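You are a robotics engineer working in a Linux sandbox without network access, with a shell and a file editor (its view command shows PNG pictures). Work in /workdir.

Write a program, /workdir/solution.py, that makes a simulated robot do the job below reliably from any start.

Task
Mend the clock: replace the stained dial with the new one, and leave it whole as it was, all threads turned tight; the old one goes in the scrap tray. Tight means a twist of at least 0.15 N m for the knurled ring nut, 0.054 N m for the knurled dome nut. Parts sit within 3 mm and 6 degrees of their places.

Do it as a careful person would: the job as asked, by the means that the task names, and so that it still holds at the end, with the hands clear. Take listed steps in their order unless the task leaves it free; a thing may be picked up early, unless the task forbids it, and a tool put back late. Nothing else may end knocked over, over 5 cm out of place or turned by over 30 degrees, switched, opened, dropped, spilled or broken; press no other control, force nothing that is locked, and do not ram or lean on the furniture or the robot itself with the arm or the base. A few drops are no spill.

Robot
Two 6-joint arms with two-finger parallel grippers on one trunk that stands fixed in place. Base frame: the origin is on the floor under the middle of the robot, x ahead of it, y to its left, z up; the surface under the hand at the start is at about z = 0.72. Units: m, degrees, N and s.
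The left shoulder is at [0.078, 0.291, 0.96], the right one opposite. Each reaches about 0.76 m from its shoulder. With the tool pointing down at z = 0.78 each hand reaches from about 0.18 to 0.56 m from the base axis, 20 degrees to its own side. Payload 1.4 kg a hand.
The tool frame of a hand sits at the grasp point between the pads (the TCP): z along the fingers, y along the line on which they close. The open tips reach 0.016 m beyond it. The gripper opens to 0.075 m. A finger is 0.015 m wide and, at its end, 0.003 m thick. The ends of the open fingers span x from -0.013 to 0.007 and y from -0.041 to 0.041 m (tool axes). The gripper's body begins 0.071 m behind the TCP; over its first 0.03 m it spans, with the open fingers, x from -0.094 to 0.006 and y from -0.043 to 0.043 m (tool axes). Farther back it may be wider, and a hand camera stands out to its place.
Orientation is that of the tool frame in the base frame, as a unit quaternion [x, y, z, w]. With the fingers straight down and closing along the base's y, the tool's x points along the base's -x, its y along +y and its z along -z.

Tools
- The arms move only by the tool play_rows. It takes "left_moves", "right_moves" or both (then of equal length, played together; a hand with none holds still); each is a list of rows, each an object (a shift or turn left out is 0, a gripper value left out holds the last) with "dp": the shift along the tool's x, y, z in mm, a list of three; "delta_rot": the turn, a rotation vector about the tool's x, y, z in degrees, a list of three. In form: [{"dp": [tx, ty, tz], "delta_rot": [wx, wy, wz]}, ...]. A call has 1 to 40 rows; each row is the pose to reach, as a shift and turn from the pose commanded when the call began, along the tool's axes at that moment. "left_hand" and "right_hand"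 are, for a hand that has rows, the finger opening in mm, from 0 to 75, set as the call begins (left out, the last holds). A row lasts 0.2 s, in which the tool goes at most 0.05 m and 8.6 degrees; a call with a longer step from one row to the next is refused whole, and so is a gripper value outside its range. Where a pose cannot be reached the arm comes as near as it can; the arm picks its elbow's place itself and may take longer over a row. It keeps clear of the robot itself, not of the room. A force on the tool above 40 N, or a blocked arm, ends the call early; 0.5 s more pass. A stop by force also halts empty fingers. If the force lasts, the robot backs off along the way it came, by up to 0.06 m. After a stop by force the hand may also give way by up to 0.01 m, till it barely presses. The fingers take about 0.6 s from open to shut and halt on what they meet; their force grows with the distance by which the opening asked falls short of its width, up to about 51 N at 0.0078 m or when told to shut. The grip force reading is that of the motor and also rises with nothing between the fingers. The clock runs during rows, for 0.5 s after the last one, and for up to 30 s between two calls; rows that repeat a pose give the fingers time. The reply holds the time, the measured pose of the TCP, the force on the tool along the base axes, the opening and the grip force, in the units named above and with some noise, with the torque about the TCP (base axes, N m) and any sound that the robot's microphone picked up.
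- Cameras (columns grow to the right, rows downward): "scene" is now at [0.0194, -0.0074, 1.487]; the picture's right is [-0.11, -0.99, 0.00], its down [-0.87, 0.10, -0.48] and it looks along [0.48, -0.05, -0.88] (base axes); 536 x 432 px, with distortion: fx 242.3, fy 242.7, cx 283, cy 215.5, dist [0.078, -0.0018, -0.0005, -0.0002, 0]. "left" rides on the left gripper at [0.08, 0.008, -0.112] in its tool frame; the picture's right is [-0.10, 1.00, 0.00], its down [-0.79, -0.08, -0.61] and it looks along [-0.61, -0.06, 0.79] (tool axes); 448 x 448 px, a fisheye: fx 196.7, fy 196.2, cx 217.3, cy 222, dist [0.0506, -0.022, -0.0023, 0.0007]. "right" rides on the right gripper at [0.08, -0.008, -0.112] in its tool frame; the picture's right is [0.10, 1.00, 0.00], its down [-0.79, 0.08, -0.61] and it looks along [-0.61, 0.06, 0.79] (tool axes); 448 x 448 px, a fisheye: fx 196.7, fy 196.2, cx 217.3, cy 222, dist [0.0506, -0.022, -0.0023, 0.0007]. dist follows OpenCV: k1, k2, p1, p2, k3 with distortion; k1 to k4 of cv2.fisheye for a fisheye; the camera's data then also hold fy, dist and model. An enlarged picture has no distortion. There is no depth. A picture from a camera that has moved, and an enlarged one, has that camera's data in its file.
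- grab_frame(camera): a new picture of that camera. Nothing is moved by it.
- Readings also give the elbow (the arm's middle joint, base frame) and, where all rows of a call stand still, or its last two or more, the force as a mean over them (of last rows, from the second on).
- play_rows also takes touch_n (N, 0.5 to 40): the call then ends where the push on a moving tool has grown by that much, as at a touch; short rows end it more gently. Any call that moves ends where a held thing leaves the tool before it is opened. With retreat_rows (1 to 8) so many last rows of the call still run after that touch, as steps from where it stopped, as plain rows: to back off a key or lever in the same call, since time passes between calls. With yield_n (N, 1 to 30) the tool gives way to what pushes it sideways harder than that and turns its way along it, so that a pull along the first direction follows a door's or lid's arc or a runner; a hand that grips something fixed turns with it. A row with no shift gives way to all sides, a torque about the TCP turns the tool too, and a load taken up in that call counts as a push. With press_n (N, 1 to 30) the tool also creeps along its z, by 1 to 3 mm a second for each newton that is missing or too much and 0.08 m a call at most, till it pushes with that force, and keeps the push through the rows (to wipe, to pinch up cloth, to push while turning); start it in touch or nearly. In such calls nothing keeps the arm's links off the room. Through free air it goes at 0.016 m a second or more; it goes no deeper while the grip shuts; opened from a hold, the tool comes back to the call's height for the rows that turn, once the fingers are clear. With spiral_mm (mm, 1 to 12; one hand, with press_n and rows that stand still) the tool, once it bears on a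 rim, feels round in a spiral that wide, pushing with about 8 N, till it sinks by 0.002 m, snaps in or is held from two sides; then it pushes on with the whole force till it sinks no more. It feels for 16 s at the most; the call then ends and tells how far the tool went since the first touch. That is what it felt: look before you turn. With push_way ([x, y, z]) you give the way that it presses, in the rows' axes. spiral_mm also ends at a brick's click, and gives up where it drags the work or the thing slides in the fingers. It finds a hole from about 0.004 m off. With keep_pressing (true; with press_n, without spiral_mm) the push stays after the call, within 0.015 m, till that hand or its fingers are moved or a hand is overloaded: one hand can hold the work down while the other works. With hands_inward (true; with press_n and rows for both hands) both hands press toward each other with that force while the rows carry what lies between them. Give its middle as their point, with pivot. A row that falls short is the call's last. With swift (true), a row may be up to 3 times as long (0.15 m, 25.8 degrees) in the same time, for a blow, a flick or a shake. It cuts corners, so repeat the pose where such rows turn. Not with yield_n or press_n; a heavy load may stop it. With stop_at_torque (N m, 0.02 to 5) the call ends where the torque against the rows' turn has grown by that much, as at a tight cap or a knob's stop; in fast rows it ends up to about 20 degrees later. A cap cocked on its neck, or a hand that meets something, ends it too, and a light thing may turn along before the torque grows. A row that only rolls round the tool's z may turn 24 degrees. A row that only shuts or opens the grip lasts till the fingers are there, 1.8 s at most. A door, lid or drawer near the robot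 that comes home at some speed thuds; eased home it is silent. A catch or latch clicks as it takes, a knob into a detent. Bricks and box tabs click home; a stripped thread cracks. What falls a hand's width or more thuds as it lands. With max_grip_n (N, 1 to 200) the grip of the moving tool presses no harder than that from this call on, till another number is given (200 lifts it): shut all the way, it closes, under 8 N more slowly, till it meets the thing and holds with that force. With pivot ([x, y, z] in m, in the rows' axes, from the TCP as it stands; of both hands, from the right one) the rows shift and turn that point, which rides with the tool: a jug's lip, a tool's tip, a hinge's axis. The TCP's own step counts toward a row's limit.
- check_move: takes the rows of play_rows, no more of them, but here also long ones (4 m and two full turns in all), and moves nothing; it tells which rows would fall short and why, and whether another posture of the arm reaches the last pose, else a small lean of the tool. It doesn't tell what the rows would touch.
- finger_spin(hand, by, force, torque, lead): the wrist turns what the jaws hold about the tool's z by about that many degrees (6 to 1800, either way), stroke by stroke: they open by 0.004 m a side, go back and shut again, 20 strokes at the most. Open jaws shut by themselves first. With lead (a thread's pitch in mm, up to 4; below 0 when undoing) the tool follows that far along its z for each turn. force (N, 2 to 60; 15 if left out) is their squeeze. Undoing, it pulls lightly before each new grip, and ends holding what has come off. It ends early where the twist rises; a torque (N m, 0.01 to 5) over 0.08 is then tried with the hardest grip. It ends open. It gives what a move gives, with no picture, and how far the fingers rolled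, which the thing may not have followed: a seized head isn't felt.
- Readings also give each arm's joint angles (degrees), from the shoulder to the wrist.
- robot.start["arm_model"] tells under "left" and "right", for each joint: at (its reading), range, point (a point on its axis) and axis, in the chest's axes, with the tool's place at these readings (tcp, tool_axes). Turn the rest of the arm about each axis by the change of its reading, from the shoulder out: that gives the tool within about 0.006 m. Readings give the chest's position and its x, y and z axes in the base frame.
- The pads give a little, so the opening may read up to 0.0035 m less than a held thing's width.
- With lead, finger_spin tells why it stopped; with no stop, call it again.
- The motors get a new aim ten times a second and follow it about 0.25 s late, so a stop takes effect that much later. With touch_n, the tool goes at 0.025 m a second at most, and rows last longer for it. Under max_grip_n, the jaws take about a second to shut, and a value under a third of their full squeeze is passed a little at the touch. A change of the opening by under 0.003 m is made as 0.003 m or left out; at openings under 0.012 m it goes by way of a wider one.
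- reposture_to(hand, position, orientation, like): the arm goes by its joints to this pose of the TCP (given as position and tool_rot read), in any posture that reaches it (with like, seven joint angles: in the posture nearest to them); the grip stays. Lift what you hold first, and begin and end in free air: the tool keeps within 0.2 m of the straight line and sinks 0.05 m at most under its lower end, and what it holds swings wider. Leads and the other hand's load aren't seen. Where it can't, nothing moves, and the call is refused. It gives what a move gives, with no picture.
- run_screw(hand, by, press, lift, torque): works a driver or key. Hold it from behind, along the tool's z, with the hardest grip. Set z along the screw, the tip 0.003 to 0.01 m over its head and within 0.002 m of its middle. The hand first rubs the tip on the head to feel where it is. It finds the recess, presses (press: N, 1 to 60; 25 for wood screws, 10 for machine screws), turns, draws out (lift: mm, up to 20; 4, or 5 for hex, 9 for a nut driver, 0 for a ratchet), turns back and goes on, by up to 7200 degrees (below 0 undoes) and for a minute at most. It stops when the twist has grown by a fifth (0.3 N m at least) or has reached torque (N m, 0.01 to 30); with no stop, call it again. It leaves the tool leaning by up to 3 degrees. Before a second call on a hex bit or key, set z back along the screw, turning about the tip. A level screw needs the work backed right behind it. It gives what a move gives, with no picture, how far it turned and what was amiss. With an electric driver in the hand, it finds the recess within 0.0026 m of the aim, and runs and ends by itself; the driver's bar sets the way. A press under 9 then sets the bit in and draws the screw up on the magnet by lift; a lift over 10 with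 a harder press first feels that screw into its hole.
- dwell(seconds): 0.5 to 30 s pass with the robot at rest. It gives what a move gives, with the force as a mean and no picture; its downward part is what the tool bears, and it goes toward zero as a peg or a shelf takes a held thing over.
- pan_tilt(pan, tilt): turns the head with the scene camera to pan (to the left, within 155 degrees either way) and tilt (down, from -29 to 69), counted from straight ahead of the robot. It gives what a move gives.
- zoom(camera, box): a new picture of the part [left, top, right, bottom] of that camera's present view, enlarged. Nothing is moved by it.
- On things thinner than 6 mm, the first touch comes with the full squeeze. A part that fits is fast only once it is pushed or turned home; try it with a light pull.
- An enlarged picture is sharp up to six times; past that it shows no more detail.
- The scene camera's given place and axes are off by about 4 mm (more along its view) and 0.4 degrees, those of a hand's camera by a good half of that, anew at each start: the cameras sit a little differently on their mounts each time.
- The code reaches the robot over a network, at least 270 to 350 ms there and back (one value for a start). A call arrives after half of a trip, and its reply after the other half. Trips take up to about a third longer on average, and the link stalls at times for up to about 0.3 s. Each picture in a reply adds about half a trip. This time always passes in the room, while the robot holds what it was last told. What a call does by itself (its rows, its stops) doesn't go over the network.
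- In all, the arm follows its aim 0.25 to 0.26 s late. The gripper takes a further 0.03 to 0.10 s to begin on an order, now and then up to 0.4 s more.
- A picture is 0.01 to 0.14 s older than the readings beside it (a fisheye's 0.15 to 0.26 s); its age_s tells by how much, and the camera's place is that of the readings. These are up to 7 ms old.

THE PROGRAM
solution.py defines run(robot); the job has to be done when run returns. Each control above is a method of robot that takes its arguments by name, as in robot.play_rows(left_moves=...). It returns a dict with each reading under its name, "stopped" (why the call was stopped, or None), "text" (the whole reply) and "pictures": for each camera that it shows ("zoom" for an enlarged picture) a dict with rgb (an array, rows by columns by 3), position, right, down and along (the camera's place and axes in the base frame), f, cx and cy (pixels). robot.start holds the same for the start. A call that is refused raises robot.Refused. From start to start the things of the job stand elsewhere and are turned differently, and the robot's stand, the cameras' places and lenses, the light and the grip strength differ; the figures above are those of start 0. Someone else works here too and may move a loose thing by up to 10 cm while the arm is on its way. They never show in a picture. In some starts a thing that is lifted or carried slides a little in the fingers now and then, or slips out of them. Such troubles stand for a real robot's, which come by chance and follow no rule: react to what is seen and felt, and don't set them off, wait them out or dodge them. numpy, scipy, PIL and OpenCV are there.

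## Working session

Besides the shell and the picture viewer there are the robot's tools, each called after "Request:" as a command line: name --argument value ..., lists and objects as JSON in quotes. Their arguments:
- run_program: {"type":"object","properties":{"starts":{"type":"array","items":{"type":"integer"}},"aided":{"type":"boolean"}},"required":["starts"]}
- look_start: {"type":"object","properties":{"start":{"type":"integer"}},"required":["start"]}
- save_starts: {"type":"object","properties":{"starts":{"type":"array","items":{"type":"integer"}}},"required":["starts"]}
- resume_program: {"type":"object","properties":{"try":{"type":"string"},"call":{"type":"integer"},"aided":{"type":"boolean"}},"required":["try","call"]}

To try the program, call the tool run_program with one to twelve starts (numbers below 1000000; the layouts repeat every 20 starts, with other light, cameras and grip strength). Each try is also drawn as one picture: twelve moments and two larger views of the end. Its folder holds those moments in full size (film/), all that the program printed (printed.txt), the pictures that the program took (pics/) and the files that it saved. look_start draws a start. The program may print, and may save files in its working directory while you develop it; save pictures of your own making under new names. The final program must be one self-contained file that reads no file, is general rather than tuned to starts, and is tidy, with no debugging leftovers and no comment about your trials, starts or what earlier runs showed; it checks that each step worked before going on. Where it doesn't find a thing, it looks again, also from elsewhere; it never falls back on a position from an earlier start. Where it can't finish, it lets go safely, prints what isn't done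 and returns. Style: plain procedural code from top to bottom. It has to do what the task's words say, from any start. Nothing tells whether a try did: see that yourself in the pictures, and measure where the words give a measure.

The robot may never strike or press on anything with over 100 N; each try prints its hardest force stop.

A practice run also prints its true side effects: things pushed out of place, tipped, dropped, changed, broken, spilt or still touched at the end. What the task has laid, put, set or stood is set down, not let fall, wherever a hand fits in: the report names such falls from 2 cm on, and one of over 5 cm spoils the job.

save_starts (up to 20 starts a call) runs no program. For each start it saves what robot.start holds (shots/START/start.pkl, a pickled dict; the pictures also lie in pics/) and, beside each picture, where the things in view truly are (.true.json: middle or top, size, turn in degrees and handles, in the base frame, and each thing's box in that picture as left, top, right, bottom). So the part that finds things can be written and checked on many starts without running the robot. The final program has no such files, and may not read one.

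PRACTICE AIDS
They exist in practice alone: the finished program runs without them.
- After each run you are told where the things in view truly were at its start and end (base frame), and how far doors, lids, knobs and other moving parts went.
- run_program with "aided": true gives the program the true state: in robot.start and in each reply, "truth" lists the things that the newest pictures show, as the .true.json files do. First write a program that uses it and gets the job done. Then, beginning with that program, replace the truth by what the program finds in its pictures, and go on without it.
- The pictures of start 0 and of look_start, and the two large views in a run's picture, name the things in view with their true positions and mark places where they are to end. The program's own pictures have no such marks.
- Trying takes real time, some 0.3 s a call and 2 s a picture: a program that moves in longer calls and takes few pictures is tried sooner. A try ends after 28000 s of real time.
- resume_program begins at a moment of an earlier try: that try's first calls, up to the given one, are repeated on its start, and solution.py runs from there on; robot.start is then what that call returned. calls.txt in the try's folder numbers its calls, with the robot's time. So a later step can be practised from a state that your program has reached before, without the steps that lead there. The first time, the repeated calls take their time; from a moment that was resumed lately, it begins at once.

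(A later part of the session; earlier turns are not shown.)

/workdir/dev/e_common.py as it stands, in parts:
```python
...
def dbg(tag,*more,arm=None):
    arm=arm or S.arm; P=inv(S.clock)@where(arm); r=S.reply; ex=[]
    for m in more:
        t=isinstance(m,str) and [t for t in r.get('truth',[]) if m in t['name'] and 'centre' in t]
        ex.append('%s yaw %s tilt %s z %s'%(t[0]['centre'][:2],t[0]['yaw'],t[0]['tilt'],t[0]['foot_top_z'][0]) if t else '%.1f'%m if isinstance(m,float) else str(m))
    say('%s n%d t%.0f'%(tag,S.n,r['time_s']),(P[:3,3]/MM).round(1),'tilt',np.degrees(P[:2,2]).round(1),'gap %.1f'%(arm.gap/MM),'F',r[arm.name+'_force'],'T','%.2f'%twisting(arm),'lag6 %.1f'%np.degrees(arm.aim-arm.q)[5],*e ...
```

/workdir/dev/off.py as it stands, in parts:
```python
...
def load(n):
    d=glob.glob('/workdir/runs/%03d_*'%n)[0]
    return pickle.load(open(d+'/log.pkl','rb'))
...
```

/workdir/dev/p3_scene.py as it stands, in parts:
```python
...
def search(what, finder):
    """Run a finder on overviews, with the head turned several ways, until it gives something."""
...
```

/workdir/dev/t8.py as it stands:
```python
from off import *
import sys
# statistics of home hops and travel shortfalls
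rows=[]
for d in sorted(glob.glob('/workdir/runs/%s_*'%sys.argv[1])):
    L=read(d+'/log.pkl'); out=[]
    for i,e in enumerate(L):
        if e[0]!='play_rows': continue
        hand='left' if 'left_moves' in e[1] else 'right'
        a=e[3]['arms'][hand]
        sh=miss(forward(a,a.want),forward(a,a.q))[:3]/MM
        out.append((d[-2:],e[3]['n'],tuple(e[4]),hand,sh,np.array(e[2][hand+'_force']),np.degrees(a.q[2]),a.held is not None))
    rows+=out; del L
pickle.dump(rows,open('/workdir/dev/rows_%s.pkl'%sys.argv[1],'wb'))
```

Request:
run_program --starts '[103,104,106,111,112,113,114,115,116,118,119,123]' --aided true

```text
start 103: the program ran to its end; ended at 2099 s after 1025 calls; force stops 0; side effects: none; picture: runs/039_start103/film.png
truly, at the start (base frame, m): new dial middle [0.397, 0.371, 0.727], turned -177.0 degrees; stained dial middle [0.47, 0.06, 0.757], turned -90.0 degrees; scrap tray top [0.54, -0.2, 0.724], turned -90.0 degrees; onyx clock case middle [0.464, 0.06, 0.752], turned -90.0 degrees; scrap tray middle [0.54, -0.2, 0.734], turned -90.0 degrees; round gem middle [0.47, -0.41, 0.726], turned -90.0 degrees; rose attar vial middle [0.46, 0.545, 0.75], turned -78.0 degrees
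truly, at the end (base frame, m): new dial middle [0.469, 0.06, 0.757], turned -91.0 degrees; knurled ring nut middle [0.47, 0.06, 0.757], turned -55.0 degrees; hour hand middle [0.481, 0.06, 0.765], turned -91.0 degrees; minute hand middle [0.489, 0.06, 0.774], turned -91.0 degrees; knurled dome nut middle [0.47, 0.06, 0.784], turned -51.0 degrees; stained dial middle [0.548, -0.196, 0.731], turned -90.0 degrees; scrap tray top [0.54, -0.2, 0.724], turned -90.0 degrees; drop gem middle [0.398, -0.479, 0.726], turned 60.0 degrees; round gem middle [0.47, -0.41, 0.726], turned -90.0 degrees; small round gem middle [0.47, -0.48, 0.726], turned -90.0 degrees; rose attar vial middle [0.46, 0.545, 0.75], turned -78.0 degrees; khus attar vial middle [0.41, 0.625, 0.75], turned -55.0 degrees; square gem middle [0.54, -0.48, 0.726], turned -110.0 degrees; scrap tray middle [0.54, -0.2, 0.734], turned -90.0 degrees; necklace setting block middle [0.47, -0.68, 0.736], turned -90.0 degrees; jasmine attar vial middle [0.54, 0.625, 0.75], turned -110.0 degrees
left 0 (-138, 78)
Mishap: the hole does not find the shaft.
Mishap: the minute hand does not sit right.
Mishap: the hole does not find the shaft.
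ALL DONE

start 104: the program ran to its end; ended at 1243 s after 523 calls; force stops 0; side effects: none; picture: runs/039_start104/film.png
truly, at the start (base frame, m): new dial middle [0.275, 0.202, 0.727], turned 134.0 degrees; knurled ring nut middle [0.32, -0.09, 0.757], turned -90.0 degrees; hour hand middle [0.332, -0.09, 0.765], turned -90.0 degrees; minute hand middle [0.339, -0.09, 0.774], turned -90.0 degrees; knurled dome nut middle [0.32, -0.09, 0.784], turned -90.0 degrees; stained dial middle [0.32, -0.09, 0.757], turned -90.0 degrees; scrap tray top [0.39, -0.35, 0.724], turned -90.0 degrees; scrap tray middle [0.39, -0.35, 0.734], turned -90.0 degrees; onyx clock case middle [0.314, -0.09, 0.752], turned -90.0 degrees; round gem middle [0.32, -0.56, 0.726], turned -90.0 degrees; leaflet middle [0.667, -0.14, 0.853], turned -80.0 degrees; small round gem middle [0.32, -0.63, 0.726], turned -90.0 degrees; rose attar vial middle [0.31, 0.395, 0.75], turned -78.0 degrees; square gem middle [0.39, -0.63, 0.726], turned -110.0 degrees; drop gem middle [0.248, -0.629, 0.726], turned 60.0 degrees
truly, at the end (base frame, m): new dial middle [0.318, -0.091, 0.757], turned -91.0 degrees; knurled ring nut middle [0.318, -0.091, 0.757], turned 15.0 degrees; hour hand middle [0.33, -0.091, 0.765], turned -88.0 degrees; minute hand middle [0.337, -0.091, 0.774], turned -90.0 degrees; knurled dome nut middle [0.318, -0.091, 0.784], turned 14.0 degrees; stained dial middle [0.395, -0.343, 0.731], turned 180.0 degrees; scrap tray top [0.39, -0.35, 0.724], turned -90.0 degrees; rose attar vial middle [0.31, 0.395, 0.75], turned -78.0 degrees; khus attar vial middle [0.26, 0.475, 0.75], turned -55.0 degrees; jasmine attar vial middle [0.39, 0.475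, 0.75], turned -110.0 degrees; scrap tray middle [0.39, -0.35, 0.734], turned -90.0 degrees; round gem middle [0.32, -0.56, 0.726], turned -90.0 degrees; drop gem middle [0.248, -0.629, 0.726], turned 60.0 degrees; small round gem middle [0.32, -0.63, 0.726], turned -90.0 degrees; attar gift stand middle [0.34, 0.655, 0.732], turned -90.0 degrees; square gem middle [0.39, -0.63, 0.726], turned -110.0 degrees
right 0 (-72, 150)
ALL DONE

start 106: the program ran to its end; ended at 1306 s after 556 calls; force stops 0; side effects: none; picture: runs/039_start106/film.png
truly, at the start (base frame, m): new dial middle [0.351, 0.104, 0.727], turned -52.0 degrees; knurled ring nut middle [0.37, -0.14, 0.757], turned -90.0 degrees; hour hand middle [0.382, -0.14, 0.765], turned -90.0 degrees; minute hand middle [0.389, -0.14, 0.774], turned -90.0 degrees; knurled dome nut middle [0.37, -0.14, 0.784], turned -90.0 degrees; stained dial middle [0.37, -0.14, 0.757], turned -90.0 degrees; scrap tray top [0.44, -0.4, 0.724], turned -90.0 degrees; onyx clock case middle [0.364, -0.14, 0.752], turned -90.0 degrees; scrap tray middle [0.44, -0.4, 0.734], turned -90.0 degrees; rose attar vial middle [0.36, 0.345, 0.75], turned -78.0 degrees; round gem middle [0.37, -0.61, 0.726], turned -90.0 degrees; leaflet middle [0.699, -0.038, 0.853], turned -79.0 degrees
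truly, at the end (base frame, m): new dial middle [0.369, -0.14, 0.757], turned -90.0 degrees; knurled ring nut middle [0.368, -0.14, 0.757], turned 10.0 degrees; hour hand middle [0.38, -0.14, 0.765], turned -88.0 degrees; minute hand middle [0.388, -0.14, 0.774], turned -89.0 degrees; knurled dome nut middle [0.368, -0.14, 0.784], turned -11.0 degrees; stained dial middle [0.449, -0.394, 0.731], turned -89.0 degrees; scrap tray top [0.44, -0.4, 0.724], turned -90.0 degrees; khus attar vial middle [0.31, 0.425, 0.75], turned -55.0 degrees; rose attar vial middle [0.36, 0.345, 0.75], turned -78.0 degrees; jasmine attar vial middle [0.44, 0.425, 0.75], turned -110.0 degrees; scrap tray middle [0.44, -0.4, 0.734], turned -90.0 degrees; round gem middle [0.37, -0.61, 0.726], turned -90.0 degrees; attar gift stand middle [0.39, 0.605, 0.732], turned -90.0 degrees; onyx clock case middle [0.362, -0.14, 0.752], turned -90.0 degrees; drop gem middle [0.298, -0.679, 0.726], turned 60.0 degrees; small round gem middle [0.37, -0.68, 0.726], turned -90.0 degrees
right 0 (-84, 138)
ALL DONE

start 111: the program ran to its end; ended at 1384 s after 617 calls; force stops 0; side effects: none; picture: runs/039_start111/film.png
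truly, at the start (base frame, m): new dial middle [0.441, 0.205, 0.727], turned 166.0 degrees; knurled ring nut middle [0.42, -0.04, 0.757], turned -90.0 degrees; stained dial middle [0.42, -0.04, 0.757], turned -90.0 degrees; scrap tray top [0.49, -0.3, 0.724], turned -90.0 degrees; onyx clock case middle [0.414, -0.04, 0.752], turned -90.0 degrees; leaflet middle [0.643, 0.046, 0.853], turned -96.0 degrees; scrap tray middle [0.49, -0.3, 0.734], turned -90.0 degrees; rose attar vial middle [0.41, 0.445, 0.75], turned -78.0 degrees
truly, at the end (base frame, m): new dial middle [0.419, -0.041, 0.757], turned -91.0 degrees; knurled ring nut middle [0.419, -0.041, 0.757], turned -51.0 degrees; hour hand middle [0.431, -0.041, 0.765], turned -91.0 degrees; minute hand middle [0.439, -0.041, 0.774], turned -89.0 degrees; knurled dome nut middle [0.419, -0.041, 0.784], turned -50.0 degrees; stained dial middle [0.502, -0.297, 0.731], turned -179.0 degrees; scrap tray top [0.49, -0.3, 0.724], turned -90.0 degrees; khus attar vial middle [0.36, 0.525, 0.75], turned -55.0 degrees; rose attar vial middle [0.41, 0.445, 0.75], turned -78.0 degrees; round gem middle [0.42, -0.51, 0.726], turned -90.0 degrees; drop gem middle [0.348, -0.579, 0.726], turned 60.0 degrees; small round gem middle [0.42, -0.58, 0.726], turned -90.0 degrees; scrap tray middle [0.49, -0.3, 0.734], turned -90.0 degrees; jasmine attar vial middle [0.49, 0.525, 0.75], turned -110.0 degrees; square gem middle [0.49, -0.58, 0.726], turned -110.0 degrees; attar gift stand middle [0.44, 0.705, 0.732], turned -90.0 degrees
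right 0 (-72, 144)
ALL DONE

start 112: the program ran to its end; ended at 1648 s after 728 calls; force stops 0; side effects: none; picture: runs/039_start112/film.png
truly, at the start (base frame, m): new dial middle [0.578, 0.222, 0.727], turned 133.0 degrees; knurled ring nut middle [0.42, -0.04, 0.757], turned -90.0 degrees; hour hand middle [0.432, -0.04, 0.765], turned -90.0 degrees; minute hand middle [0.439, -0.04, 0.774], turned -90.0 degrees; knurled dome nut middle [0.42, -0.04, 0.784], turned -90.0 degrees; stained dial middle [0.42, -0.04, 0.757], turned -90.0 degrees; scrap tray top [0.49, -0.3, 0.724], turned -90.0 degrees; onyx clock case middle [0.414, -0.04, 0.752], turned -90.0 degrees; scrap tray middle [0.49, -0.3, 0.734], turned -90.0 degrees; rose attar vial middle [0.41, 0.445, 0.75], turned -78.0 degrees; round gem middle [0.42, -0.51, 0.726], turned -90.0 degrees; khus attar vial middle [0.36, 0.525, 0.75], turned -55.0 degrees; jasmine attar vial middle [0.49, 0.525, 0.75], turned -110.0 degrees; leaflet middle [0.779, -0.099, 0.853], turned -87.0 degrees
truly, at the end (base frame, m): new dial middle [0.42, -0.04, 0.757], turned -90.0 degrees; knurled ring nut middle [0.42, -0.04, 0.757], turned 10.0 degrees; hour hand middle [0.431, -0.04, 0.765], turned -89.0 degrees; minute hand middle [0.439, -0.04, 0.774], turned -90.0 degrees; knurled dome nut middle [0.42, -0.04, 0.784], turned 10.0 degrees; stained dial middle [0.505, -0.298, 0.731], turned -180.0 degrees; scrap tray top [0.49, -0.3, 0.724], turned -90.0 degrees; khus attar vial middle [0.36, 0.525, 0.75], turned -55.0 degrees; rose attar vial middle [0.41, 0.445, 0.75], turned -78.0 degrees; round gem middle [0.42, -0.51, 0.726], turned -90.0 degrees; drop gem middle [0.348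, -0.579, 0.726], turned 60.0 degrees; small round gem middle [0.42, -0.58, 0.726], turned -90.0 degrees; scrap tray middle [0.49, -0.3, 0.734], turned -90.0 degrees; jasmine attar vial middle [0.49, 0.525, 0.75], turned -110.0 degrees; square gem middle [0.49, -0.58, 0.726], turned -110.0 degrees; attar gift stand middle [0.44, 0.705, 0.732], turned -90.0 degrees
right 0 (-78, 144)
ALL DONE

start 113: the program ran to its end; ended at 1471 s after 653 calls; force stops 0; side effects: none; picture: runs/039_start113/film.png
truly, at the start (base frame, m): new dial middle [0.459, 0.29, 0.727], turned 125.0 degrees; knurled ring nut middle [0.42, -0.04, 0.757], turned -90.0 degrees; hour hand middle [0.432, -0.04, 0.765], turned -90.0 degrees; minute hand middle [0.439, -0.04, 0.774], turned -90.0 degrees; knurled dome nut middle [0.42, -0.04, 0.784], turned -90.0 degrees; stained dial middle [0.42, -0.04, 0.757], turned -90.0 degrees; scrap tray top [0.49, -0.3, 0.724], turned -90.0 degrees; onyx clock case middle [0.414, -0.04, 0.752], turned -90.0 degrees; scrap tray middle [0.49, -0.3, 0.734], turned -90.0 degrees; round gem middle [0.42, -0.51, 0.726], turned -90.0 degrees; rose attar vial middle [0.41, 0.445, 0.75], turned -78.0 degrees; leaflet middle [0.739, -0.128, 0.853], turned -101.0 degrees
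truly, at the end (base frame, m): new dial middle [0.42, -0.039, 0.757], turned -90.0 degrees; knurled ring nut middle [0.42, -0.04, 0.757], turned 9.0 degrees; hour hand middle [0.431, -0.04, 0.765], turned -91.0 degrees; minute hand middle [0.439, -0.039, 0.774], turned -89.0 degrees; knurled dome nut middle [0.42, -0.04, 0.784], turned 15.0 degrees; stained dial middle [0.504, -0.299, 0.731], turned 0.0 degrees; scrap tray top [0.49, -0.3, 0.724], turned -90.0 degrees; khus attar vial middle [0.36, 0.525, 0.75], turned -55.0 degrees; rose attar vial middle [0.41, 0.445, 0.75], turned -78.0 degrees; round gem middle [0.42, -0.51, 0.726], turned -90.0 degrees; drop gem middle [0.348, -0.579, 0.726], turned 60.0 degrees; small round gem middle [0.42, -0.58, 0.726], turned -90.0 degrees; scrap tray middle [0.49, -0.3, 0.734], turned -90.0 degrees; jasmine attar vial middle [0.49, 0.525, 0.75], turned -110.0 degrees; square gem middle [0.49, -0.58, 0.726], turned -110.0 degrees; attar gift stand middle [0.44, 0.705, 0.732], turned -90.0 degrees
right 0 (-78, 144)
ALL DONE

start 114: the program ran to its end; ended at 1481 s after 627 calls; force stops 0; side effects: none; picture: runs/039_start114/film.png
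truly, at the start (base frame, m): new dial middle [0.615, 0.016, 0.727], turned -5.0 degrees; knurled ring nut middle [0.47, -0.14, 0.757], turned -90.0 degrees; knurled dome nut middle [0.47, -0.14, 0.784], turned -90.0 degrees; stained dial middle [0.47, -0.14, 0.757], turned -90.0 degrees; scrap tray top [0.54, -0.4, 0.724], turned -90.0 degrees; onyx clock case middle [0.464, -0.14, 0.752], turned -90.0 degrees; scrap tray middle [0.54, -0.4, 0.734], turned -90.0 degrees; rose attar vial middle [0.46, 0.345, 0.75], turned -78.0 degrees
truly, at the end (base frame, m): new dial middle [0.47, -0.14, 0.757], turned -91.0 degrees; knurled ring nut middle [0.47, -0.14, 0.757], turned -59.0 degrees; hour hand middle [0.481, -0.14, 0.765], turned -90.0 degrees; minute hand middle [0.489, -0.14, 0.774], turned -90.0 degrees; knurled dome nut middle [0.47, -0.14, 0.784], turned -56.0 degrees; stained dial middle [0.55, -0.395, 0.731], turned -90.0 degrees; scrap tray top [0.54, -0.4, 0.724], turned -90.0 degrees; khus attar vial middle [0.41, 0.425, 0.75], turned -55.0 degrees; rose attar vial middle [0.46, 0.345, 0.75], turned -78.0 degrees; jasmine attar vial middle [0.54, 0.425, 0.75], turned -110.0 degrees; scrap tray middle [0.54, -0.4, 0.734], turned -90.0 degrees; round gem middle [0.47, -0.61, 0.726], turned -90.0 degrees; attar gift stand middle [0.49, 0.605, 0.732], turned -90.0 degrees; drop gem middle [0.398, -0.679, 0.726], turned 60.0 degrees; onyx clock case middle [0.464, -0.14, 0.752], turned -90.0 degrees; small round gem middle [0.47, -0.68, 0.726], turned -90.0 degrees
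right 0 (-84, 132)
ALL DONE

start 115: the program ran to its end; ended at 1584 s after 666 calls; force stops 0; side effects: none; picture: runs/039_start115/film.png
truly, at the start (base frame, m): new dial middle [0.518, 0.187, 0.727], turned 176.0 degrees; knurled ring nut middle [0.42, -0.04, 0.757], turned -90.0 degrees; hour hand middle [0.432, -0.04, 0.765], turned -90.0 degrees; minute hand middle [0.439, -0.04, 0.774], turned -90.0 degrees; knurled dome nut middle [0.42, -0.04, 0.784], turned -90.0 degrees; stained dial middle [0.42, -0.04, 0.757], turned -90.0 degrees; scrap tray top [0.49, -0.3, 0.724], turned -90.0 degrees; onyx clock case middle [0.414, -0.04, 0.752], turned -90.0 degrees; scrap tray middle [0.49, -0.3, 0.734], turned -90.0 degrees; round gem middle [0.42, -0.51, 0.726], turned -90.0 degrees; leaflet middle [0.783, -0.117, 0.853], turned -93.0 degrees
truly, at the end (base frame, m): new dial middle [0.419, -0.039, 0.757], turned -89.0 degrees; knurled ring nut middle [0.418, -0.04, 0.757], turned -20.0 degrees; hour hand middle [0.43, -0.039, 0.765], turned -88.0 degrees; minute hand middle [0.438, -0.039, 0.774], turned -88.0 degrees; knurled dome nut middle [0.418, -0.04, 0.784], turned 88.0 degrees; stained dial middle [0.503, -0.297, 0.731], turned 180.0 degrees; scrap tray top [0.49, -0.3, 0.724], turned -90.0 degrees; rose attar vial middle [0.41, 0.445, 0.75], turned -78.0 degrees; khus attar vial middle [0.36, 0.525, 0.75], turned -55.0 degrees; round gem middle [0.42, -0.51, 0.726], turned -90.0 degrees; drop gem middle [0.348, -0.579, 0.726], turned 60.0 degrees; small round gem middle [0.42, -0.58, 0.726], turned -90.0 degrees; scrap tray middle [0.49, -0.3, 0.734], turned -90.0 degrees; jasmine attar vial middle [0.49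, 0.525, 0.75], turned -110.0 degrees; square gem middle [0.49, -0.58, 0.726], turned -110.0 degrees; attar gift stand middle [0.44, 0.705, 0.732], turned -90.0 degrees
right 0 (-72, 144)
Mishap: the dome nut has gone down beside the shaft.
ALL DONE

start 116: the program ran to its end; ended at 1337 s after 579 calls; force stops 0; side effects: none; picture: runs/039_start116/film.png
truly, at the start (base frame, m): new dial middle [0.425, 0.152, 0.727], turned 112.0 degrees; knurled ring nut middle [0.37, -0.09, 0.757], turned -90.0 degrees; hour hand middle [0.382, -0.09, 0.765], turned -90.0 degrees; minute hand middle [0.389, -0.09, 0.774], turned -90.0 degrees; knurled dome nut middle [0.37, -0.09, 0.784], turned -90.0 degrees; stained dial middle [0.37, -0.09, 0.757], turned -90.0 degrees; scrap tray top [0.44, -0.35, 0.724], turned -90.0 degrees; onyx clock case middle [0.364, -0.09, 0.752], turned -90.0 degrees; scrap tray middle [0.44, -0.35, 0.734], turned -90.0 degrees; leaflet middle [0.65, 0.008, 0.853], turned -98.0 degrees; rose attar vial middle [0.36, 0.395, 0.75], turned -78.0 degrees
truly, at the end (base frame, m): new dial middle [0.369, -0.092, 0.757], turned -90.0 degrees; knurled ring nut middle [0.368, -0.092, 0.757], turned -49.0 degrees; hour hand middle [0.38, -0.092, 0.765], turned -90.0 degrees; minute hand middle [0.387, -0.092, 0.774], turned -90.0 degrees; knurled dome nut middle [0.368, -0.092, 0.784], turned -51.0 degrees; stained dial middle [0.448, -0.348, 0.731], turned -89.0 degrees; scrap tray top [0.44, -0.35, 0.724], turned -90.0 degrees; khus attar vial middle [0.31, 0.475, 0.75], turned -55.0 degrees; rose attar vial middle [0.36, 0.395, 0.75], turned -78.0 degrees; scrap tray middle [0.44, -0.35, 0.734], turned -90.0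 degrees; round gem middle [0.37, -0.56, 0.726], turned -90.0 degrees; jasmine attar vial middle [0.44, 0.475, 0.75], turned -110.0 degrees; drop gem middle [0.298, -0.629, 0.726], turned 60.0 degrees; small round gem middle [0.37, -0.63, 0.726], turned -90.0 degrees; attar gift stand middle [0.39, 0.655, 0.732], turned -90.0 degrees; square gem middle [0.44, -0.63, 0.726], turned -110.0 degrees
right 0 (-72, 144)
ALL DONE

start 118: the program ran to its end; ended at 1420 s after 648 calls; force stops 0; side effects: none; picture: runs/039_start118/film.png
truly, at the start (base frame, m): new dial middle [0.375, 0.163, 0.727], turned -31.0 degrees; knurled ring nut middle [0.47, -0.04, 0.757], turned -90.0 degrees; stained dial middle [0.47, -0.04, 0.757], turned -90.0 degrees; scrap tray top [0.54, -0.3, 0.724], turned -90.0 degrees; onyx clock case middle [0.464, -0.04, 0.752], turned -90.0 degrees; scrap tray middle [0.54, -0.3, 0.734], turned -90.0 degrees; rose attar vial middle [0.46, 0.445, 0.75], turned -78.0 degrees
truly, at the end (base frame, m): new dial middle [0.471, -0.039, 0.757], turned -90.0 degrees; knurled ring nut middle [0.47, -0.039, 0.757], turned -52.0 degrees; hour hand middle [0.482, -0.039, 0.765], turned -89.0 degrees; minute hand middle [0.49, -0.039, 0.774], turned -89.0 degrees; knurled dome nut middle [0.47, -0.039, 0.784], turned -27.0 degrees; stained dial middle [0.554, -0.298, 0.731], turned 180.0 degrees; scrap tray top [0.54, -0.3, 0.724], turned -90.0 degrees; khus attar vial middle [0.41, 0.525, 0.75], turned -55.0 degrees; rose attar vial middle [0.46, 0.445, 0.75], turned -78.0 degrees; drop gem middle [0.398, -0.579, 0.726], turned 60.0 degrees; round gem middle [0.47, -0.51, 0.726], turned -90.0 degrees; small round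 gem middle [0.47, -0.58, 0.726], turned -90.0 degrees; scrap tray middle [0.54, -0.3, 0.734], turned -90.0 degrees; jasmine attar vial middle [0.54, 0.525, 0.75], turned -110.0 degrees; square gem middle [0.54, -0.58, 0.726], turned -110.0 degrees; attar gift stand middle [0.49, 0.705, 0.732], turned -90.0 degrees
right 2 (-78, 138)
Mishap: the dome nut is not where it was.
ALL DONE

start 119: the program ran to its end; ended at 1293 s after 539 calls; force stops 0; side effects: none; picture: runs/039_start119/film.png
truly, at the start (base frame, m): new dial middle [0.38, 0.078, 0.727], turned -151.0 degrees; knurled ring nut middle [0.32, -0.14, 0.757], turned -90.0 degrees; hour hand middle [0.332, -0.14, 0.765], turned -90.0 degrees; minute hand middle [0.339, -0.14, 0.774], turned -90.0 degrees; knurled dome nut middle [0.32, -0.14, 0.784], turned -90.0 degrees; stained dial middle [0.32, -0.14, 0.757], turned -90.0 degrees; scrap tray top [0.39, -0.4, 0.724], turned -90.0 degrees; onyx clock case middle [0.314, -0.14, 0.752], turned -90.0 degrees; scrap tray middle [0.39, -0.4, 0.734], turned -90.0 degrees; rose attar vial middle [0.31, 0.345, 0.75], turned -78.0 degrees; leaflet middle [0.661, -0.154, 0.853], turned -96.0 degrees; round gem middle [0.32, -0.61, 0.726], turned -90.0 degrees
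truly, at the end (base frame, m): new dial middle [0.319, -0.141, 0.757], turned -90.0 degrees; knurled ring nut middle [0.318, -0.14, 0.757], turned 73.0 degrees; hour hand middle [0.33, -0.14, 0.765], turned -88.0 degrees; minute hand middle [0.338, -0.14, 0.774], turned -89.0 degrees; knurled dome nut middle [0.318, -0.14, 0.784], turned 68.0 degrees; stained dial middle [0.398, -0.398, 0.731], turned 180.0 degrees; scrap tray top [0.39, -0.4, 0.724], turned -90.0 degrees; khus attar vial middle [0.26, 0.425, 0.75], turned -55.0 degrees; rose attar vial middle [0.31, 0.345, 0.75], turned -78.0 degrees; jasmine attar vial middle [0.39, 0.425, 0.75], turned -110.0 degrees; scrap tray middle [0.39, -0.4, 0.734], turned -90.0 degrees; round gem middle [0.32, -0.61, 0.726], turned -90.0 degrees; attar gift stand middle [0.34, 0.605, 0.732], turned -90.0 degrees; onyx clock case middle [0.312, -0.14, 0.752], turned -90.0 degrees; drop gem middle [0.248, -0.679, 0.726], turned 60.0 degrees; small round gem middle [0.32, -0.68, 0.726], turned -90.0 degrees
right 0 (-84, 144)
ALL DONE

start 123: the program ran to its end; ended at 1535 s after 708 calls; force stops 0; side effects: none; picture: runs/039_start123/film.png
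truly, at the start (base frame, m): new dial middle [0.397, 0.371, 0.727], turned -177.0 degrees; knurled ring nut middle [0.47, 0.06, 0.757], turned -90.0 degrees; knurled dome nut middle [0.47, 0.06, 0.784], turned -90.0 degrees; stained dial middle [0.47, 0.06, 0.757], turned -90.0 degrees; scrap tray top [0.54, -0.2, 0.724], turned -90.0 degrees; onyx clock case middle [0.464, 0.06, 0.752], turned -90.0 degrees; scrap tray middle [0.54, -0.2, 0.734], turned -90.0 degrees; round gem middle [0.47, -0.41, 0.726], turned -90.0 degrees; rose attar vial middle [0.46, 0.545, 0.75], turned -78.0 degrees; drop gem middle [0.398, -0.479, 0.726], turned 60.0 degrees
truly, at the end (base frame, m): new dial middle [0.471, 0.06, 0.757], turned -91.0 degrees; knurled ring nut middle [0.471, 0.06, 0.757], turned -49.0 degrees; hour hand middle [0.482, 0.06, 0.765], turned -93.0 degrees; minute hand middle [0.49, 0.059, 0.774], turned -92.0 degrees; knurled dome nut middle [0.471, 0.06, 0.784], turned -47.0 degrees; stained dial middle [0.54, -0.188, 0.731], turned -91.0 degrees; scrap tray top [0.54, -0.2, 0.724], turned -90.0 degrees; drop gem middle [0.398, -0.479, 0.726], turned 60.0 degrees; round gem middle [0.47, -0.41, 0.726], turned -90.0 degrees; small round gem middle [0.47, -0.48, 0.726], turned -90.0 degrees; rose attar vial middle [0.46, 0.545, 0.75], turned -78.0 degrees; khus attar vial middle [0.41, 0.625, 0.75], turned -55.0 degrees; square gem middle [0.54, -0.48, 0.726], turned -110.0 degrees; scrap tray middle [0.54, -0.2, 0.734], turned -90.0 degrees; necklace setting block middle [0.47, -0.68, 0.736], turned -90.0 degrees; jasmine attar vial middle [0.54, 0.625, 0.75], turned -110.0 degrees
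left 0 (-138, 78)
Mishap: the dome nut has gone down beside the shaft.
ALL DONE
```

```bash
cd /workdir; cat > dev/lw.py <<'E'
import sys,re
# compact view of hover / lowering in a dbg.txt
lo,hi=int(sys.argv[2]),int(sys.argv[3]); n=0
for l in open('/workdir/runs/%s/dbg.txt'%sys.argv[1],errors='ignore'):
    m=re.search(r' n(\d+) ',l); n=int(m.group(1)) if m else n
    if not lo<=n<=hi: continue
    v=re.findall(r'\[([^\]]*)\]',l)
    if l.startswith('lower'):
        print('(%s,%s,%s|%.0f)'%(*v[3].split(),float(v[2].split(',')[2])),end=' n%d %s\n'%(n,l[l.find('yaw'):-1]) if l.startswith('lowered') else ' ')
    elif l.startswith('home'): print('h[%s,%s,%s]'%tuple(v[3].split()),end=' ')
    elif l.startswith(('MISHAP','##','   on shaft','press','pushed','started','   see','   veins')) or 'heard' in l: print(re.sub(' +',' ',re.sub(r'lag6 \S+|tilt \[[^\]]*\]','',l))[:140].rstrip())
E
grep -a "MISHAP\|^== check" runs/039_start103/dbg.txt; python3 dev/lw.py 039_start103 500 900; grep -a -h "on shaft" runs/039_*/dbg.txt | awk '{$1="";$2="";$3=""; printf "%s;", $0; if(NR%4==0)print ""}'
```

```text
== checkpoint 0 call 0
== checkpoint 1 call 14
== checkpoint 2 call 87
== checkpoint 3 call 113
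== checkpoint 4 call 140
== checkpoint 5 call 231
== checkpoint 6 call 263
== checkpoint 7 call 317
== checkpoint 8 call 322
== checkpoint 9 call 469
== checkpoint 10 call 516
MISHAP 593 the hole does not find the shaft
MISHAP 673 the minute hand does not sit right
MISHAP 851 the hole does not find the shaft
== checkpoint 11 call 916
== checkpoint 12 call 1024
(2.4,2.5,9.4|3) (1.5,-0.2,8.7|3) (-2.,4.5,9.3|4) (2.2,-2.4,2.2|0) (-0.9,0.3,1.4|2) (2.,-1.4,1.|4) (-1.8,-0.5,1.3|1) (0.6,-0.9,1.9|1) n507 yaw -92.0 tilt 1 z 0.762
 on shaft n508 [-0.13 -0.02 10.1 ]
press n509 t1058 [ 0.9 -0.8 7.6] gap 14.7 F [-0.7, 1.4, 7.8] T 0.02 8 [0.482, 0.06] yaw -92.0 tilt 1 z 0.762
 [510 play_rows] ['heard: snap']
press n510 t1060 [ 0.5 -1.1 4.9] gap 14.7 F [-4.4, 0.8, 13.3] T 0.00 13 [0.482, 0.06] yaw -91.0 tilt 0 z 0.761
pushed n515 t1068 [-0.8 1. 39.9] gap 24.8 F [-0.7, 0.4, -2.3] T 0.01 [0.482, 0.06] yaw -92.0 tilt 0 z 0.761
 see hour hand n516 0.53 [0.01 0.39] -0.0 like 0
## put the minute hand back
 see minute hand n519 0.63 [ 0.17 -1.31] 0.5 like 0
 see minute hand n522 0.63 [ 0.87 -2.18] -0.0 like 0
 see minute hand n526 0.57 [ 0.78 -0.32] -0.0 like 0
 see minute hand n532 0.66 [-0.05 0.65] -5.0 like 0
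h[-1.8,0.7,-3.1] h[-0.6,0.8,2.6] h[-1.4,1.2,-0.1] h[0.5,0.7,3.3] h[2.2,-0.7,4.9] h[2.4,-0.9,5.9] h[-0.5,0.2,-2.7] (1.5,0.9,21.5|1) (-3.7,-2.5,18.6|1) (0.7,2.3,18.7|0) (-1.5,-3.4,15.3|-1) (-0.3,2.,15.1|0) (-0.7,-2.8,14.7|1) (-2.4,5.6,16.5|1) (3.4,0.6,15.|0) (-5.,0.7,14.6|-0) (3.6,6.2,15.2|3) (-3.,-0.1,14.2|-0) (-0.7,6.3,15.4|0) (-0.4,-1.,12.1|-0) (0.1,5.1,14.2|0) (-0.2,-1.5,10.4|-0) (-2.7,6.5,14.2|1) (1.5,2.2,14.2|2) (-2.5,3.,14.|2) (4.1,4.3,14.4|2) (-2.7,-0.3,9.9|0) (1.7,6.1,14.6|1) (-0.1,-2.4,8.6|1) (-1.5,1.4,8.1|-0) (1.1,-1.6,7.9|-0) (-3.7,0.6,8.8|0) (2.1,0.9,9.5|-1) (-3.4,-1.,8.1|-1) (0.2,2.5,8.2|2) (0.7,-1.9,8.4|-0) (-2.7,4.3,9.7|1) (2.5,-1.4,8.|1) (-3.4,1.5,7.9|-0) (1.7,1.8,8.4|1) (-2.8,-0.,8.|1) (0.2,4.2,9.4|0) (0.3,-2.4,7.9|4) (-2.7,5.4,9.8|1) (2.2,-2.1,8.2|-0) (-3.,1.5,7.9|1) (2.2,2.,10.9|1) (-3.,-0.4,8.|-1) (0.3,4.3,9.|1) (1.,-2.1,8.|3) (-3.2,5.6,10.5|0) (3.,-1.,8.1|3) (-3.5,0.6,7.9|0) (0.2,0.3,9.9|0) n593 yaw -97.0 tilt 2 z 0.778
MISHAP 593 the hole does not find the shaft
 see minute hand n621 0.61 [ 0.47 -0.95] 0.0 like 0
 see minute hand n624 0.64 [-0.46 -0.88] 0.0 like 0
 see minute hand n629 0.62 [-0.7 -0.45] 0.5 like 0
 see minute hand n636 0.40 [ 0.13 -0.01] -1.0 like 0
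h[0.6,2.,-1.9] h[0.5,-0.2,5.5] h[-0.7,0.2,2.] (0.2,0.4,14.6|1) (0.,-0.2,11.8|1) (0.3,-0.6,9.|0) (0.4,-0.5,8.4|2) (-1.,0.1,8.5|1) (3.6,-2.6,8.5|1) (-2.3,-2.6,9.2|0) (2.7,-0.1,9.2|5) (-0.9,-4.1,7.8|2) (-1.7,2.5,9.4|2) (2.5,-4.7,8.|2) (-1.9,0.8,8.9|4) (3.6,-2.2,8.6|2) (-1.2,-2.8,7.6|0) (3.,0.3,9.3|5) (-0.9,-4.7,7.|1) (-1.1,3.4,9.6|6) (2.6,-6.9,2.4|-2) (-0.5,-1.6,1.4|1) (-0.5,-0.3,1.8|3) (2.3,-5.,1.3|2) (-0.6,-1.5,2.|0) n664 yaw -92.0 tilt 1 z 0.771
 on shaft n665 [-0.34 -0.49 19.75]
press n666 t1366 [-0. -1.7 16.7] gap 11.5 F [-1.4, 0.1, 7.4] T 0.01 8 [0.49, 0.06] yaw -92.0 tilt 0 z 0.77
 [667 play_rows] ['heard: snap']
press n667 t1368 [ 0.3 -2.5 13.8] gap 11.5 F [-5.1, 1.1, 12.7] T 0.02 13 [0.49, 0.06] yaw -92.0 tilt 0 z 0.769
pushed n672 t1376 [ 0.5 5.5 46.4] gap 21.7 F [3.7, -1.7, 0.1] T 0.01 [0.49, 0.06] yaw -92.0 tilt 0 z 0.77
 see minute hand n673 0.35 [-3.75 -4.39] -7.0 like 0
MISHAP 673 the minute hand does not sit right
h[-4.4,0.6,-5.9] h[0.9,-1.8,5.1] h[1.3,-1.8,2.] h[0.4,-1.2,3.1] h[4.6,0.7,4.9] h[-0.1,3.4,-5.4] h[-3.3,4.4,-9.] h[-2.6,0.4,-1.9] h[6.3,-2.7,1.] h[4.9,-3.3,0.4] h[5.7,-2.9,1.] h[2.5,-0.2,0.4] h[-1.1,-0.3,-2.2] h[1.2,-1.5,4.1] h[0.8,-1.7,2.8] h[-0.4,-1.1,1.4]  [762 play_rows] ['heard: pop']
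 see minute hand n775 0.66 [-3.39 -0.59] -1.5 like 0
 see minute hand n778 0.64 [-1.77 1.13] -0.0 like 0
 see minute hand n781 0.65 [ 0.9 -1.15] -0.0 like 0
 see minute hand n785 0.56 [ 0.35 -0.24] 0.0 like 0
 see minute hand n791 0.56 [-0.44 -0.49] 0.0 like 0
 see minute hand n796 0.55 [0.42 0.08] -0.0 like 0
 see minute hand n801 0.56 [ 0.5 -0.06] -0.0 like 0
 see minute hand n807 0.56 [-0.73 0.51] -0.0 like 0
 see minute hand n813 0.43 [-0.16 0.21] -2.5 like 0
h[-1.5,-1.2,-1.2] h[1.9,-2.9,3.6] h[0.2,0.2,0.3] (1.2,1.3,17.5|0) (-3.2,-4.1,15.3|-0) (2.1,3.5,13.8|0) (-1.5,-2.7,12.9|1) (1.4,6.3,12.4|1) (3.3,5.6,13.6|2) (-1.,-2.,7.6|-1) (0.3,-0.3,7.|0) (-3.1,1.,6.4|0) (1.7,-0.8,6.5|2) (-3.7,0.5,6.9|3) (1.2,0.,6.7|2) (-2.1,-1.1,6.8|3) (-2.3,1.8,7.7|2) (1.6,-2.1,6.9|2) (-3.9,1.2,6.5|-0) (2.1,-1.3,6.3|1) (-4.4,0.1,6.2|4) (1.4,0.4,8.|2) (-2.1,-1.7,6.4|2) (-2.8,3.,7.5|2) (2.,-2.,6.7|2) (-4.3,1.9,8.2|2) (2.2,-1.4,7.5|0) (-4.5,0.2,6.|2) (1.2,1.1,6.5|4) (-1.6,-1.7,6.2|2) (-2.8,3.,7.3|1) (1.4,-2.3,6.1|1) (-4.3,1.3,8.1|1) (2.1,-1.2,7.6|2) (-1.4,0.7,6.7|1) n851 yaw -91.0 tilt 1 z 0.778
MISHAP 851 the hole does not find the shaft
 see minute hand n879 0.62 [-0.75 -2.3 ] 1.0 like 0
 see minute hand n882 0.63 [ 0.16 -0.27] -0.0 like 0
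 see minute hand n886 0.55 [ 0.83 -0.18] 0.5 like 0
 see minute hand n892 0.66 [0.03 1.16] 1.0 like 0
h[-3.6,0.5,-5.3] h[-0.3,-1.2,-0.2] (-0.2,1.5,16.|1) (-0.2,0.3,11.3|0) (0.1,0.1,7.9|2) (0.3,0.,7.5|5)    [ 0.53 -0.42 6.54];   [-0.13 -0.02 10.1 ];   [-0.34 -0.49 19.75];   [-0.12 0.07 18.83];
   [ 0.35 0.36 29.62];   [0.76 0.59 6.51];   [-0.03 -0.27 9.88];   [-0.09 -0.42 18.14];
   [ 0.36 -0.4 29.47];   [1.01 0.2 6.08];   [ 0.14 -0.72 9.67];   [ 0.25 -0.74 17.13];
   [ 0.75 -0.25 29.6 ];   [1.06 1.68 7.14];   [-0.67 -0.3 10.09];   [-0.77 -0.21 18.27];
   [-0.17 0.02 29.35];   [ 0.26 -0.3 6.34];   [-0.11 -0.23 9.64];   [-0.18 0.1 17.8 ];
   [-2.33 3.17 30.74];   [ 0.05 -0.68 29.12];   [ 0.64 -0.52 6.13];   [-0.28 -0.41 9.33];
   [-0.02 -0.24 17.65];   [ 1.08 0.15 29.44];   [0.03 0.06 7.2 ];   [-0.7 -0.59 10.06];
   [-0.71 -0.41 18.34];   [ 0.1 0.13 29.58];   [0.83 0.16 6.43];   [ 0.1 -0.47 10.08];
   [ 0.25 -0.49 17.16];   [ 0.01 6.02 31.51];   [ 0.87 -0.03 29.64];   [-0.58 -0.87 6.41];
   [-0.64 -0.84 9.29];   [-0.64 -0.59 16.87];   [-0.25 -0.35 29.12];   [ 0.66 -0.34 5.76];
   [ 0.44 -0.61 9.56];   [ 0.22 -0.73 16.86];   [ 0.96 -0.04 29.14];   [ 0.46 -0.15 6.53];
   [-0.24 -1.33 10.28];   [-0.37 -0.98 17.96];   [-1.09 -3.48 29.57];   [ 0.49 -0.54 6.68];
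   [-0.19 -0.55 9.82];   [ 0.08 -0.77 18.6 ];   [ 4.47 2.4 31.31];   [-0.03 -0.17 29.76];
```

```bash
cd /workdir/dev; sed -i 's/d\[-2:\]/d.split("start")[1]/' t8.py; python3 t8.py 039; cat > t12.py <<'E'
import pickle,numpy as np,collections,sys
np.set_printoptions(precision=1,suppress=True,linewidth=200)
R=pickle.load(open('rows_039.pkl','rb'))+pickle.load(open('rows_036.pkl','rb'))
H=[r for r in R if 'home' in r[2]]
for lo,hi in ((0,26),(26,30),(30,34),(34,38),(38,44),(44,50),(50,60),(60,80),(80,130)):
    v=[r for r in H if lo<=r[6]<hi]
    if v: sh=np.array([r[4] for r in v]); print(lo,hi,len(v),'rms',np.sqrt((sh**2).mean(0)),sorted({r[0] for r in v})[:9])
for s in sorted({r[0] for r in H}):
    print(s,[(k,np.round(np.percentile([r[6] for r in H if r[0]==s and k in r[2]] or [0],[0,100])).tolist()) for k in ('unscrew','push_on','start_thread','insert_dial')])
E
python3 t12.py; python3 lw.py 039_start123 560 720 | cut -c1-700;  python3 lw.py 039_start115 520 600 | cut -c1-700
```

```text
34 38 3 rms [0.7 1.2 2.6] ['17']
38 44 5 rms [1.5 1.1 2.4] ['103', '17', '34']
44 50 36 rms [1.5 1.  2.9] ['103', '111', '114', '118', '123', '34']
50 60 86 rms [1.5 1.1 3.4] ['103', '111', '112', '113', '114', '115', '116', '118', '123']
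60 80 425 rms [1.4 1.  2. ] ['103', '104', '106', '111', '112', '113', '114', '115', '118']
80 130 1106 rms [1.3 0.9 1.5] ['103', '104', '106', '111', '112', '113', '114', '115', '116']
103 [('unscrew', [75.0, 79.0]), ('push_on', [43.0, 57.0]), ('start_thread', [76.0, 78.0]), ('insert_dial', [60.0, 62.0])]
104 [('unscrew', [121.0, 123.0]), ('push_on', [108.0, 108.0]), ('start_thread', [120.0, 120.0]), ('insert_dial', [74.0, 75.0])]
106 [('unscrew', [116.0, 118.0]), ('push_on', [100.0, 100.0]), ('start_thread', [115.0, 115.0]), ('insert_dial', [117.0, 118.0])]
111 [('unscrew', [87.0, 90.0]), ('push_on', [66.0, 68.0]), ('start_thread', [87.0, 87.0]), ('insert_dial', [50.0, 51.0])]
112 [('unscrew', [86.0, 88.0]), ('push_on', [62.0, 65.0]), ('start_thread', [83.0, 84.0]), ('insert_dial', [56.0, 57.0])]
113 [('unscrew', [90.0, 93.0]), ('push_on', [68.0, 70.0]), ('start_thread', [87.0, 88.0]), ('insert_dial', [80.0, 81.0])]
114 [('unscrew', [86.0, 88.0]), ('push_on', [62.0, 65.0]), ('start_thread', [86.0, 86.0]), ('insert_dial', [51.0, 52.0])]
115 [('unscrew', [85.0, 88.0]), ('push_on', [62.0, 64.0]), ('start_thread', [85.0, 85.0]), ('insert_dial', [59.0, 59.0])]
116 [('unscrew', [107.0, 109.0]), ('push_on', [91.0, 92.0]), ('start_thread', [107.0, 108.0]), ('insert_dial', [53.0, 53.0])]
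118 [('unscrew', [70.0, 73.0]), ('push_on', [46.0, 49.0]), ('start_thread', [68.0, 68.0]), ('insert_dial', [71.0, 72.0])]
119 [('unscrew', [126.0, 128.0]), ('push_on', [111.0, 112.0]), ('start_thread', [124.0, 125.0]), ('insert_dial', [117.0, 117.0])]
123 [('unscrew', [76.0, 79.0]), ('push_on', [47.0, 50.0]), ('start_thread', [75.0, 77.0]), ('insert_dial', [62.0, 63.0])]
17 [('unscrew', [69.0, 70.0]), ('push_on', [0.0, 0.0]), ('start_thread', [0.0, 0.0]), ('insert_dial', [0.0, 0.0])]
21 [('unscrew', [81.0, 84.0]), ('push_on', [57.0, 61.0]), ('start_thread', [81.0, 81.0]), ('insert_dial', [51.0, 51.0])]
24 [('unscrew', [121.0, 123.0]), ('push_on', [108.0, 110.0]), ('start_thread', [120.0, 120.0]), ('insert_dial', [74.0, 74.0])]
26 [('unscrew', [116.0, 118.0]), ('push_on', [98.0, 99.0]), ('start_thread', [114.0, 115.0]), ('insert_dial', [117.0, 117.0])]
27 [('unscrew', [82.0, 85.0]), ('push_on', [60.0, 62.0]), ('start_thread', [82.0, 84.0]), ('insert_dial', [54.0, 54.0])]
28 [('unscrew', [88.0, 91.0]), ('push_on', [67.0, 69.0]), ('start_thread', [88.0, 88.0]), ('insert_dial', [55.0, 56.0])]
29 [('unscrew', [85.0, 87.0]), ('push_on', [61.0, 62.0]), ('start_thread', [84.0, 85.0]), ('insert_dial', [53.0, 53.0])]
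31 [('unscrew', [87.0, 90.0]), ('push_on', [67.0, 68.0]), ('start_thread', [86.0, 86.0]), ('insert_dial', [52.0, 54.0])]
32 [('unscrew', [84.0, 86.0]), ('push_on', [61.0, 63.0]), ('start_thread', [84.0, 84.0]), ('insert_dial', [54.0, 54.0])]
33 [('unscrew', [89.0, 92.0]), ('push_on', [68.0, 70.0]), ('start_thread', [87.0, 89.0]), ('insert_dial', [52.0, 52.0])]
34 [('unscrew', [86.0, 89.0]), ('push_on', [62.0, 65.0]), ('start_thread', [87.0, 88.0]), ('insert_dial', [92.0, 92.0])]
36 [('unscrew', [107.0, 109.0]), ('push_on', [91.0, 92.0]), ('start_thread', [108.0, 108.0]), ('insert_dial', [79.0, 79.0])]
 see dome nut n563 0.54 [ 0.34 -0.2 ] 0.0 like 0
h[-0.4,-1.3,-2.1] h[-0.6,-0.4,-2.3] h[-0.4,-0.3,0.8] (0.7,-1.2,2.|1) (0.9,-1.4,1.5|5) (1.3,1.2,1.8|3) (1.8,-2.3,1.5|3) (1.,-1.9,2.1|4) (4.9,0.8,1.5|4) (0.6,-5.9,2.3|5) (2.8,6.2,1.5|3) (1.3,-5.3,1.7|4) (1.6,-0.6,2.2|5) (3.2,-4.4,2.|5) (3.5,-2.9,3.|2) n581 yaw -55.0 tilt 1 z 0.784
 on shaft n582 [ 4.47 2.4 31.31]
MISHAP 582 the dome nut has gone down beside the shaft
 see dome nut n609 0.66 [ 1.77 -0.41] 0.0 like 0
 see dome nut n612 0.63 [ 0.75 -0.31] 0.0 like 0
 see dome nut n616 0.65 [ 0.86 -0.87] 0.0 like 0
 see dome nut n622 0.52 [ 0.28 -0.02] -0.0 like 0
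h[0.5,-2.,-0.4] h[0.4,-2.,1.4] h[0.3,-0.3,1.2] (-0.4,0.2,0.2|1) (-0.1,-0.,-0.1|5) (0.1,2.2,-0.5|2) (-0.3,-1.3,0.2|5) (-0.4,0.7,-0.1|1) n633 yaw -47.0 tilt 0 z 0.782
 on shaft n634 [-0.03 -0.17 29.76]
started n635 t1304 [-1.6 2.3 31.2] gap 13.0 F [1.0, -1.2, 2.0] T 0.05 [0.471, 0.06] yaw 97.0 tilt 0 z 0.782
h[0.7,2.4,-0.6] h[-0.3,2.3,-1.6] h[-0.6,0.8,-0.4] h[0.1,0.1,-1.4] h[-1.9,1.2,-1.] h[-0.4,1.,-0.3] h[-1.3,-0.1,-0.1] h[0.4,-0.8,0.6] h[0.3,0.4,-0.1] h[-1.4,0.4,-4.2] h[-2.1,1.,-3.3] h[-2.2,0.9,-4.4] h[-0.6,-0.,-1.5] h[2.1,0.5,2.3] h[0.1,0.5,1.] h[-0.6,0.6,-0.7] h[0.9,-0.7,1.7] h[0.9,-1.,1.7] ## clear the hands
 see dome nut n521 0.65 [0.76 0.84] -0.0 like 0
 see dome nut n524 0.63 [-1.26 -0.62] 0.0 like 0
 see dome nut n528 0.62 [-0.58 0.65] -0.0 like 0
 see dome nut n534 0.43 [-0.25 -0.24] -0.0 like 0
h[1.2,0.1,1.5] (0.2,-1.6,1.8|3) (0.2,-1.9,1.6|6) (0.8,0.3,1.7|2) (0.8,-4.,1.6|4) (1.5,-0.4,1.7|6) (2.,-1.9,1.7|5) (-1.3,-4.5,1.8|4) (4.9,2.7,2.|5) (1.6,-6.2,1.6|5) (3.3,3.7,2.2|4) (3.1,-4.2,1.7|4) (4.4,-1.6,2.3|3) n548 yaw -45.0 tilt 1 z 0.784
 on shaft n549 [ 0.01 6.02 31.51]
MISHAP 549 the dome nut has gone down beside the shaft
 see dome nut n576 0.67 [ 1.27 -6.1 ] -0.0 like 0
 see dome nut n579 0.66 [-0.6 -0.24] -0.0 like 0
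 see dome nut n583 0.66 [ 0. -0.05] -0.0 like 0
 see dome nut n589 0.44 [-0.37 -0.05] -0.0 like 0
h[0.1,0.4,1.] (-0.8,-0.1,0.5|3) (-0.8,-0.2,0.2|4) (-0.6,-0.1,0.3|4) (-2.,-2.8,0.2|6) (-0.9,-1.,0.4|2) n596 yaw 90.0 tilt 0 z 0.782
 on shaft n597 [ 0.87 -0.03 29.64]
started n598 t1343 [-1.5 -1.8 29.3] gap 12.7 F [4.1, 3.8, -1.4] T 0.05 [0.418, -0.04] yaw -124.0 tilt 0 z 0.782
```

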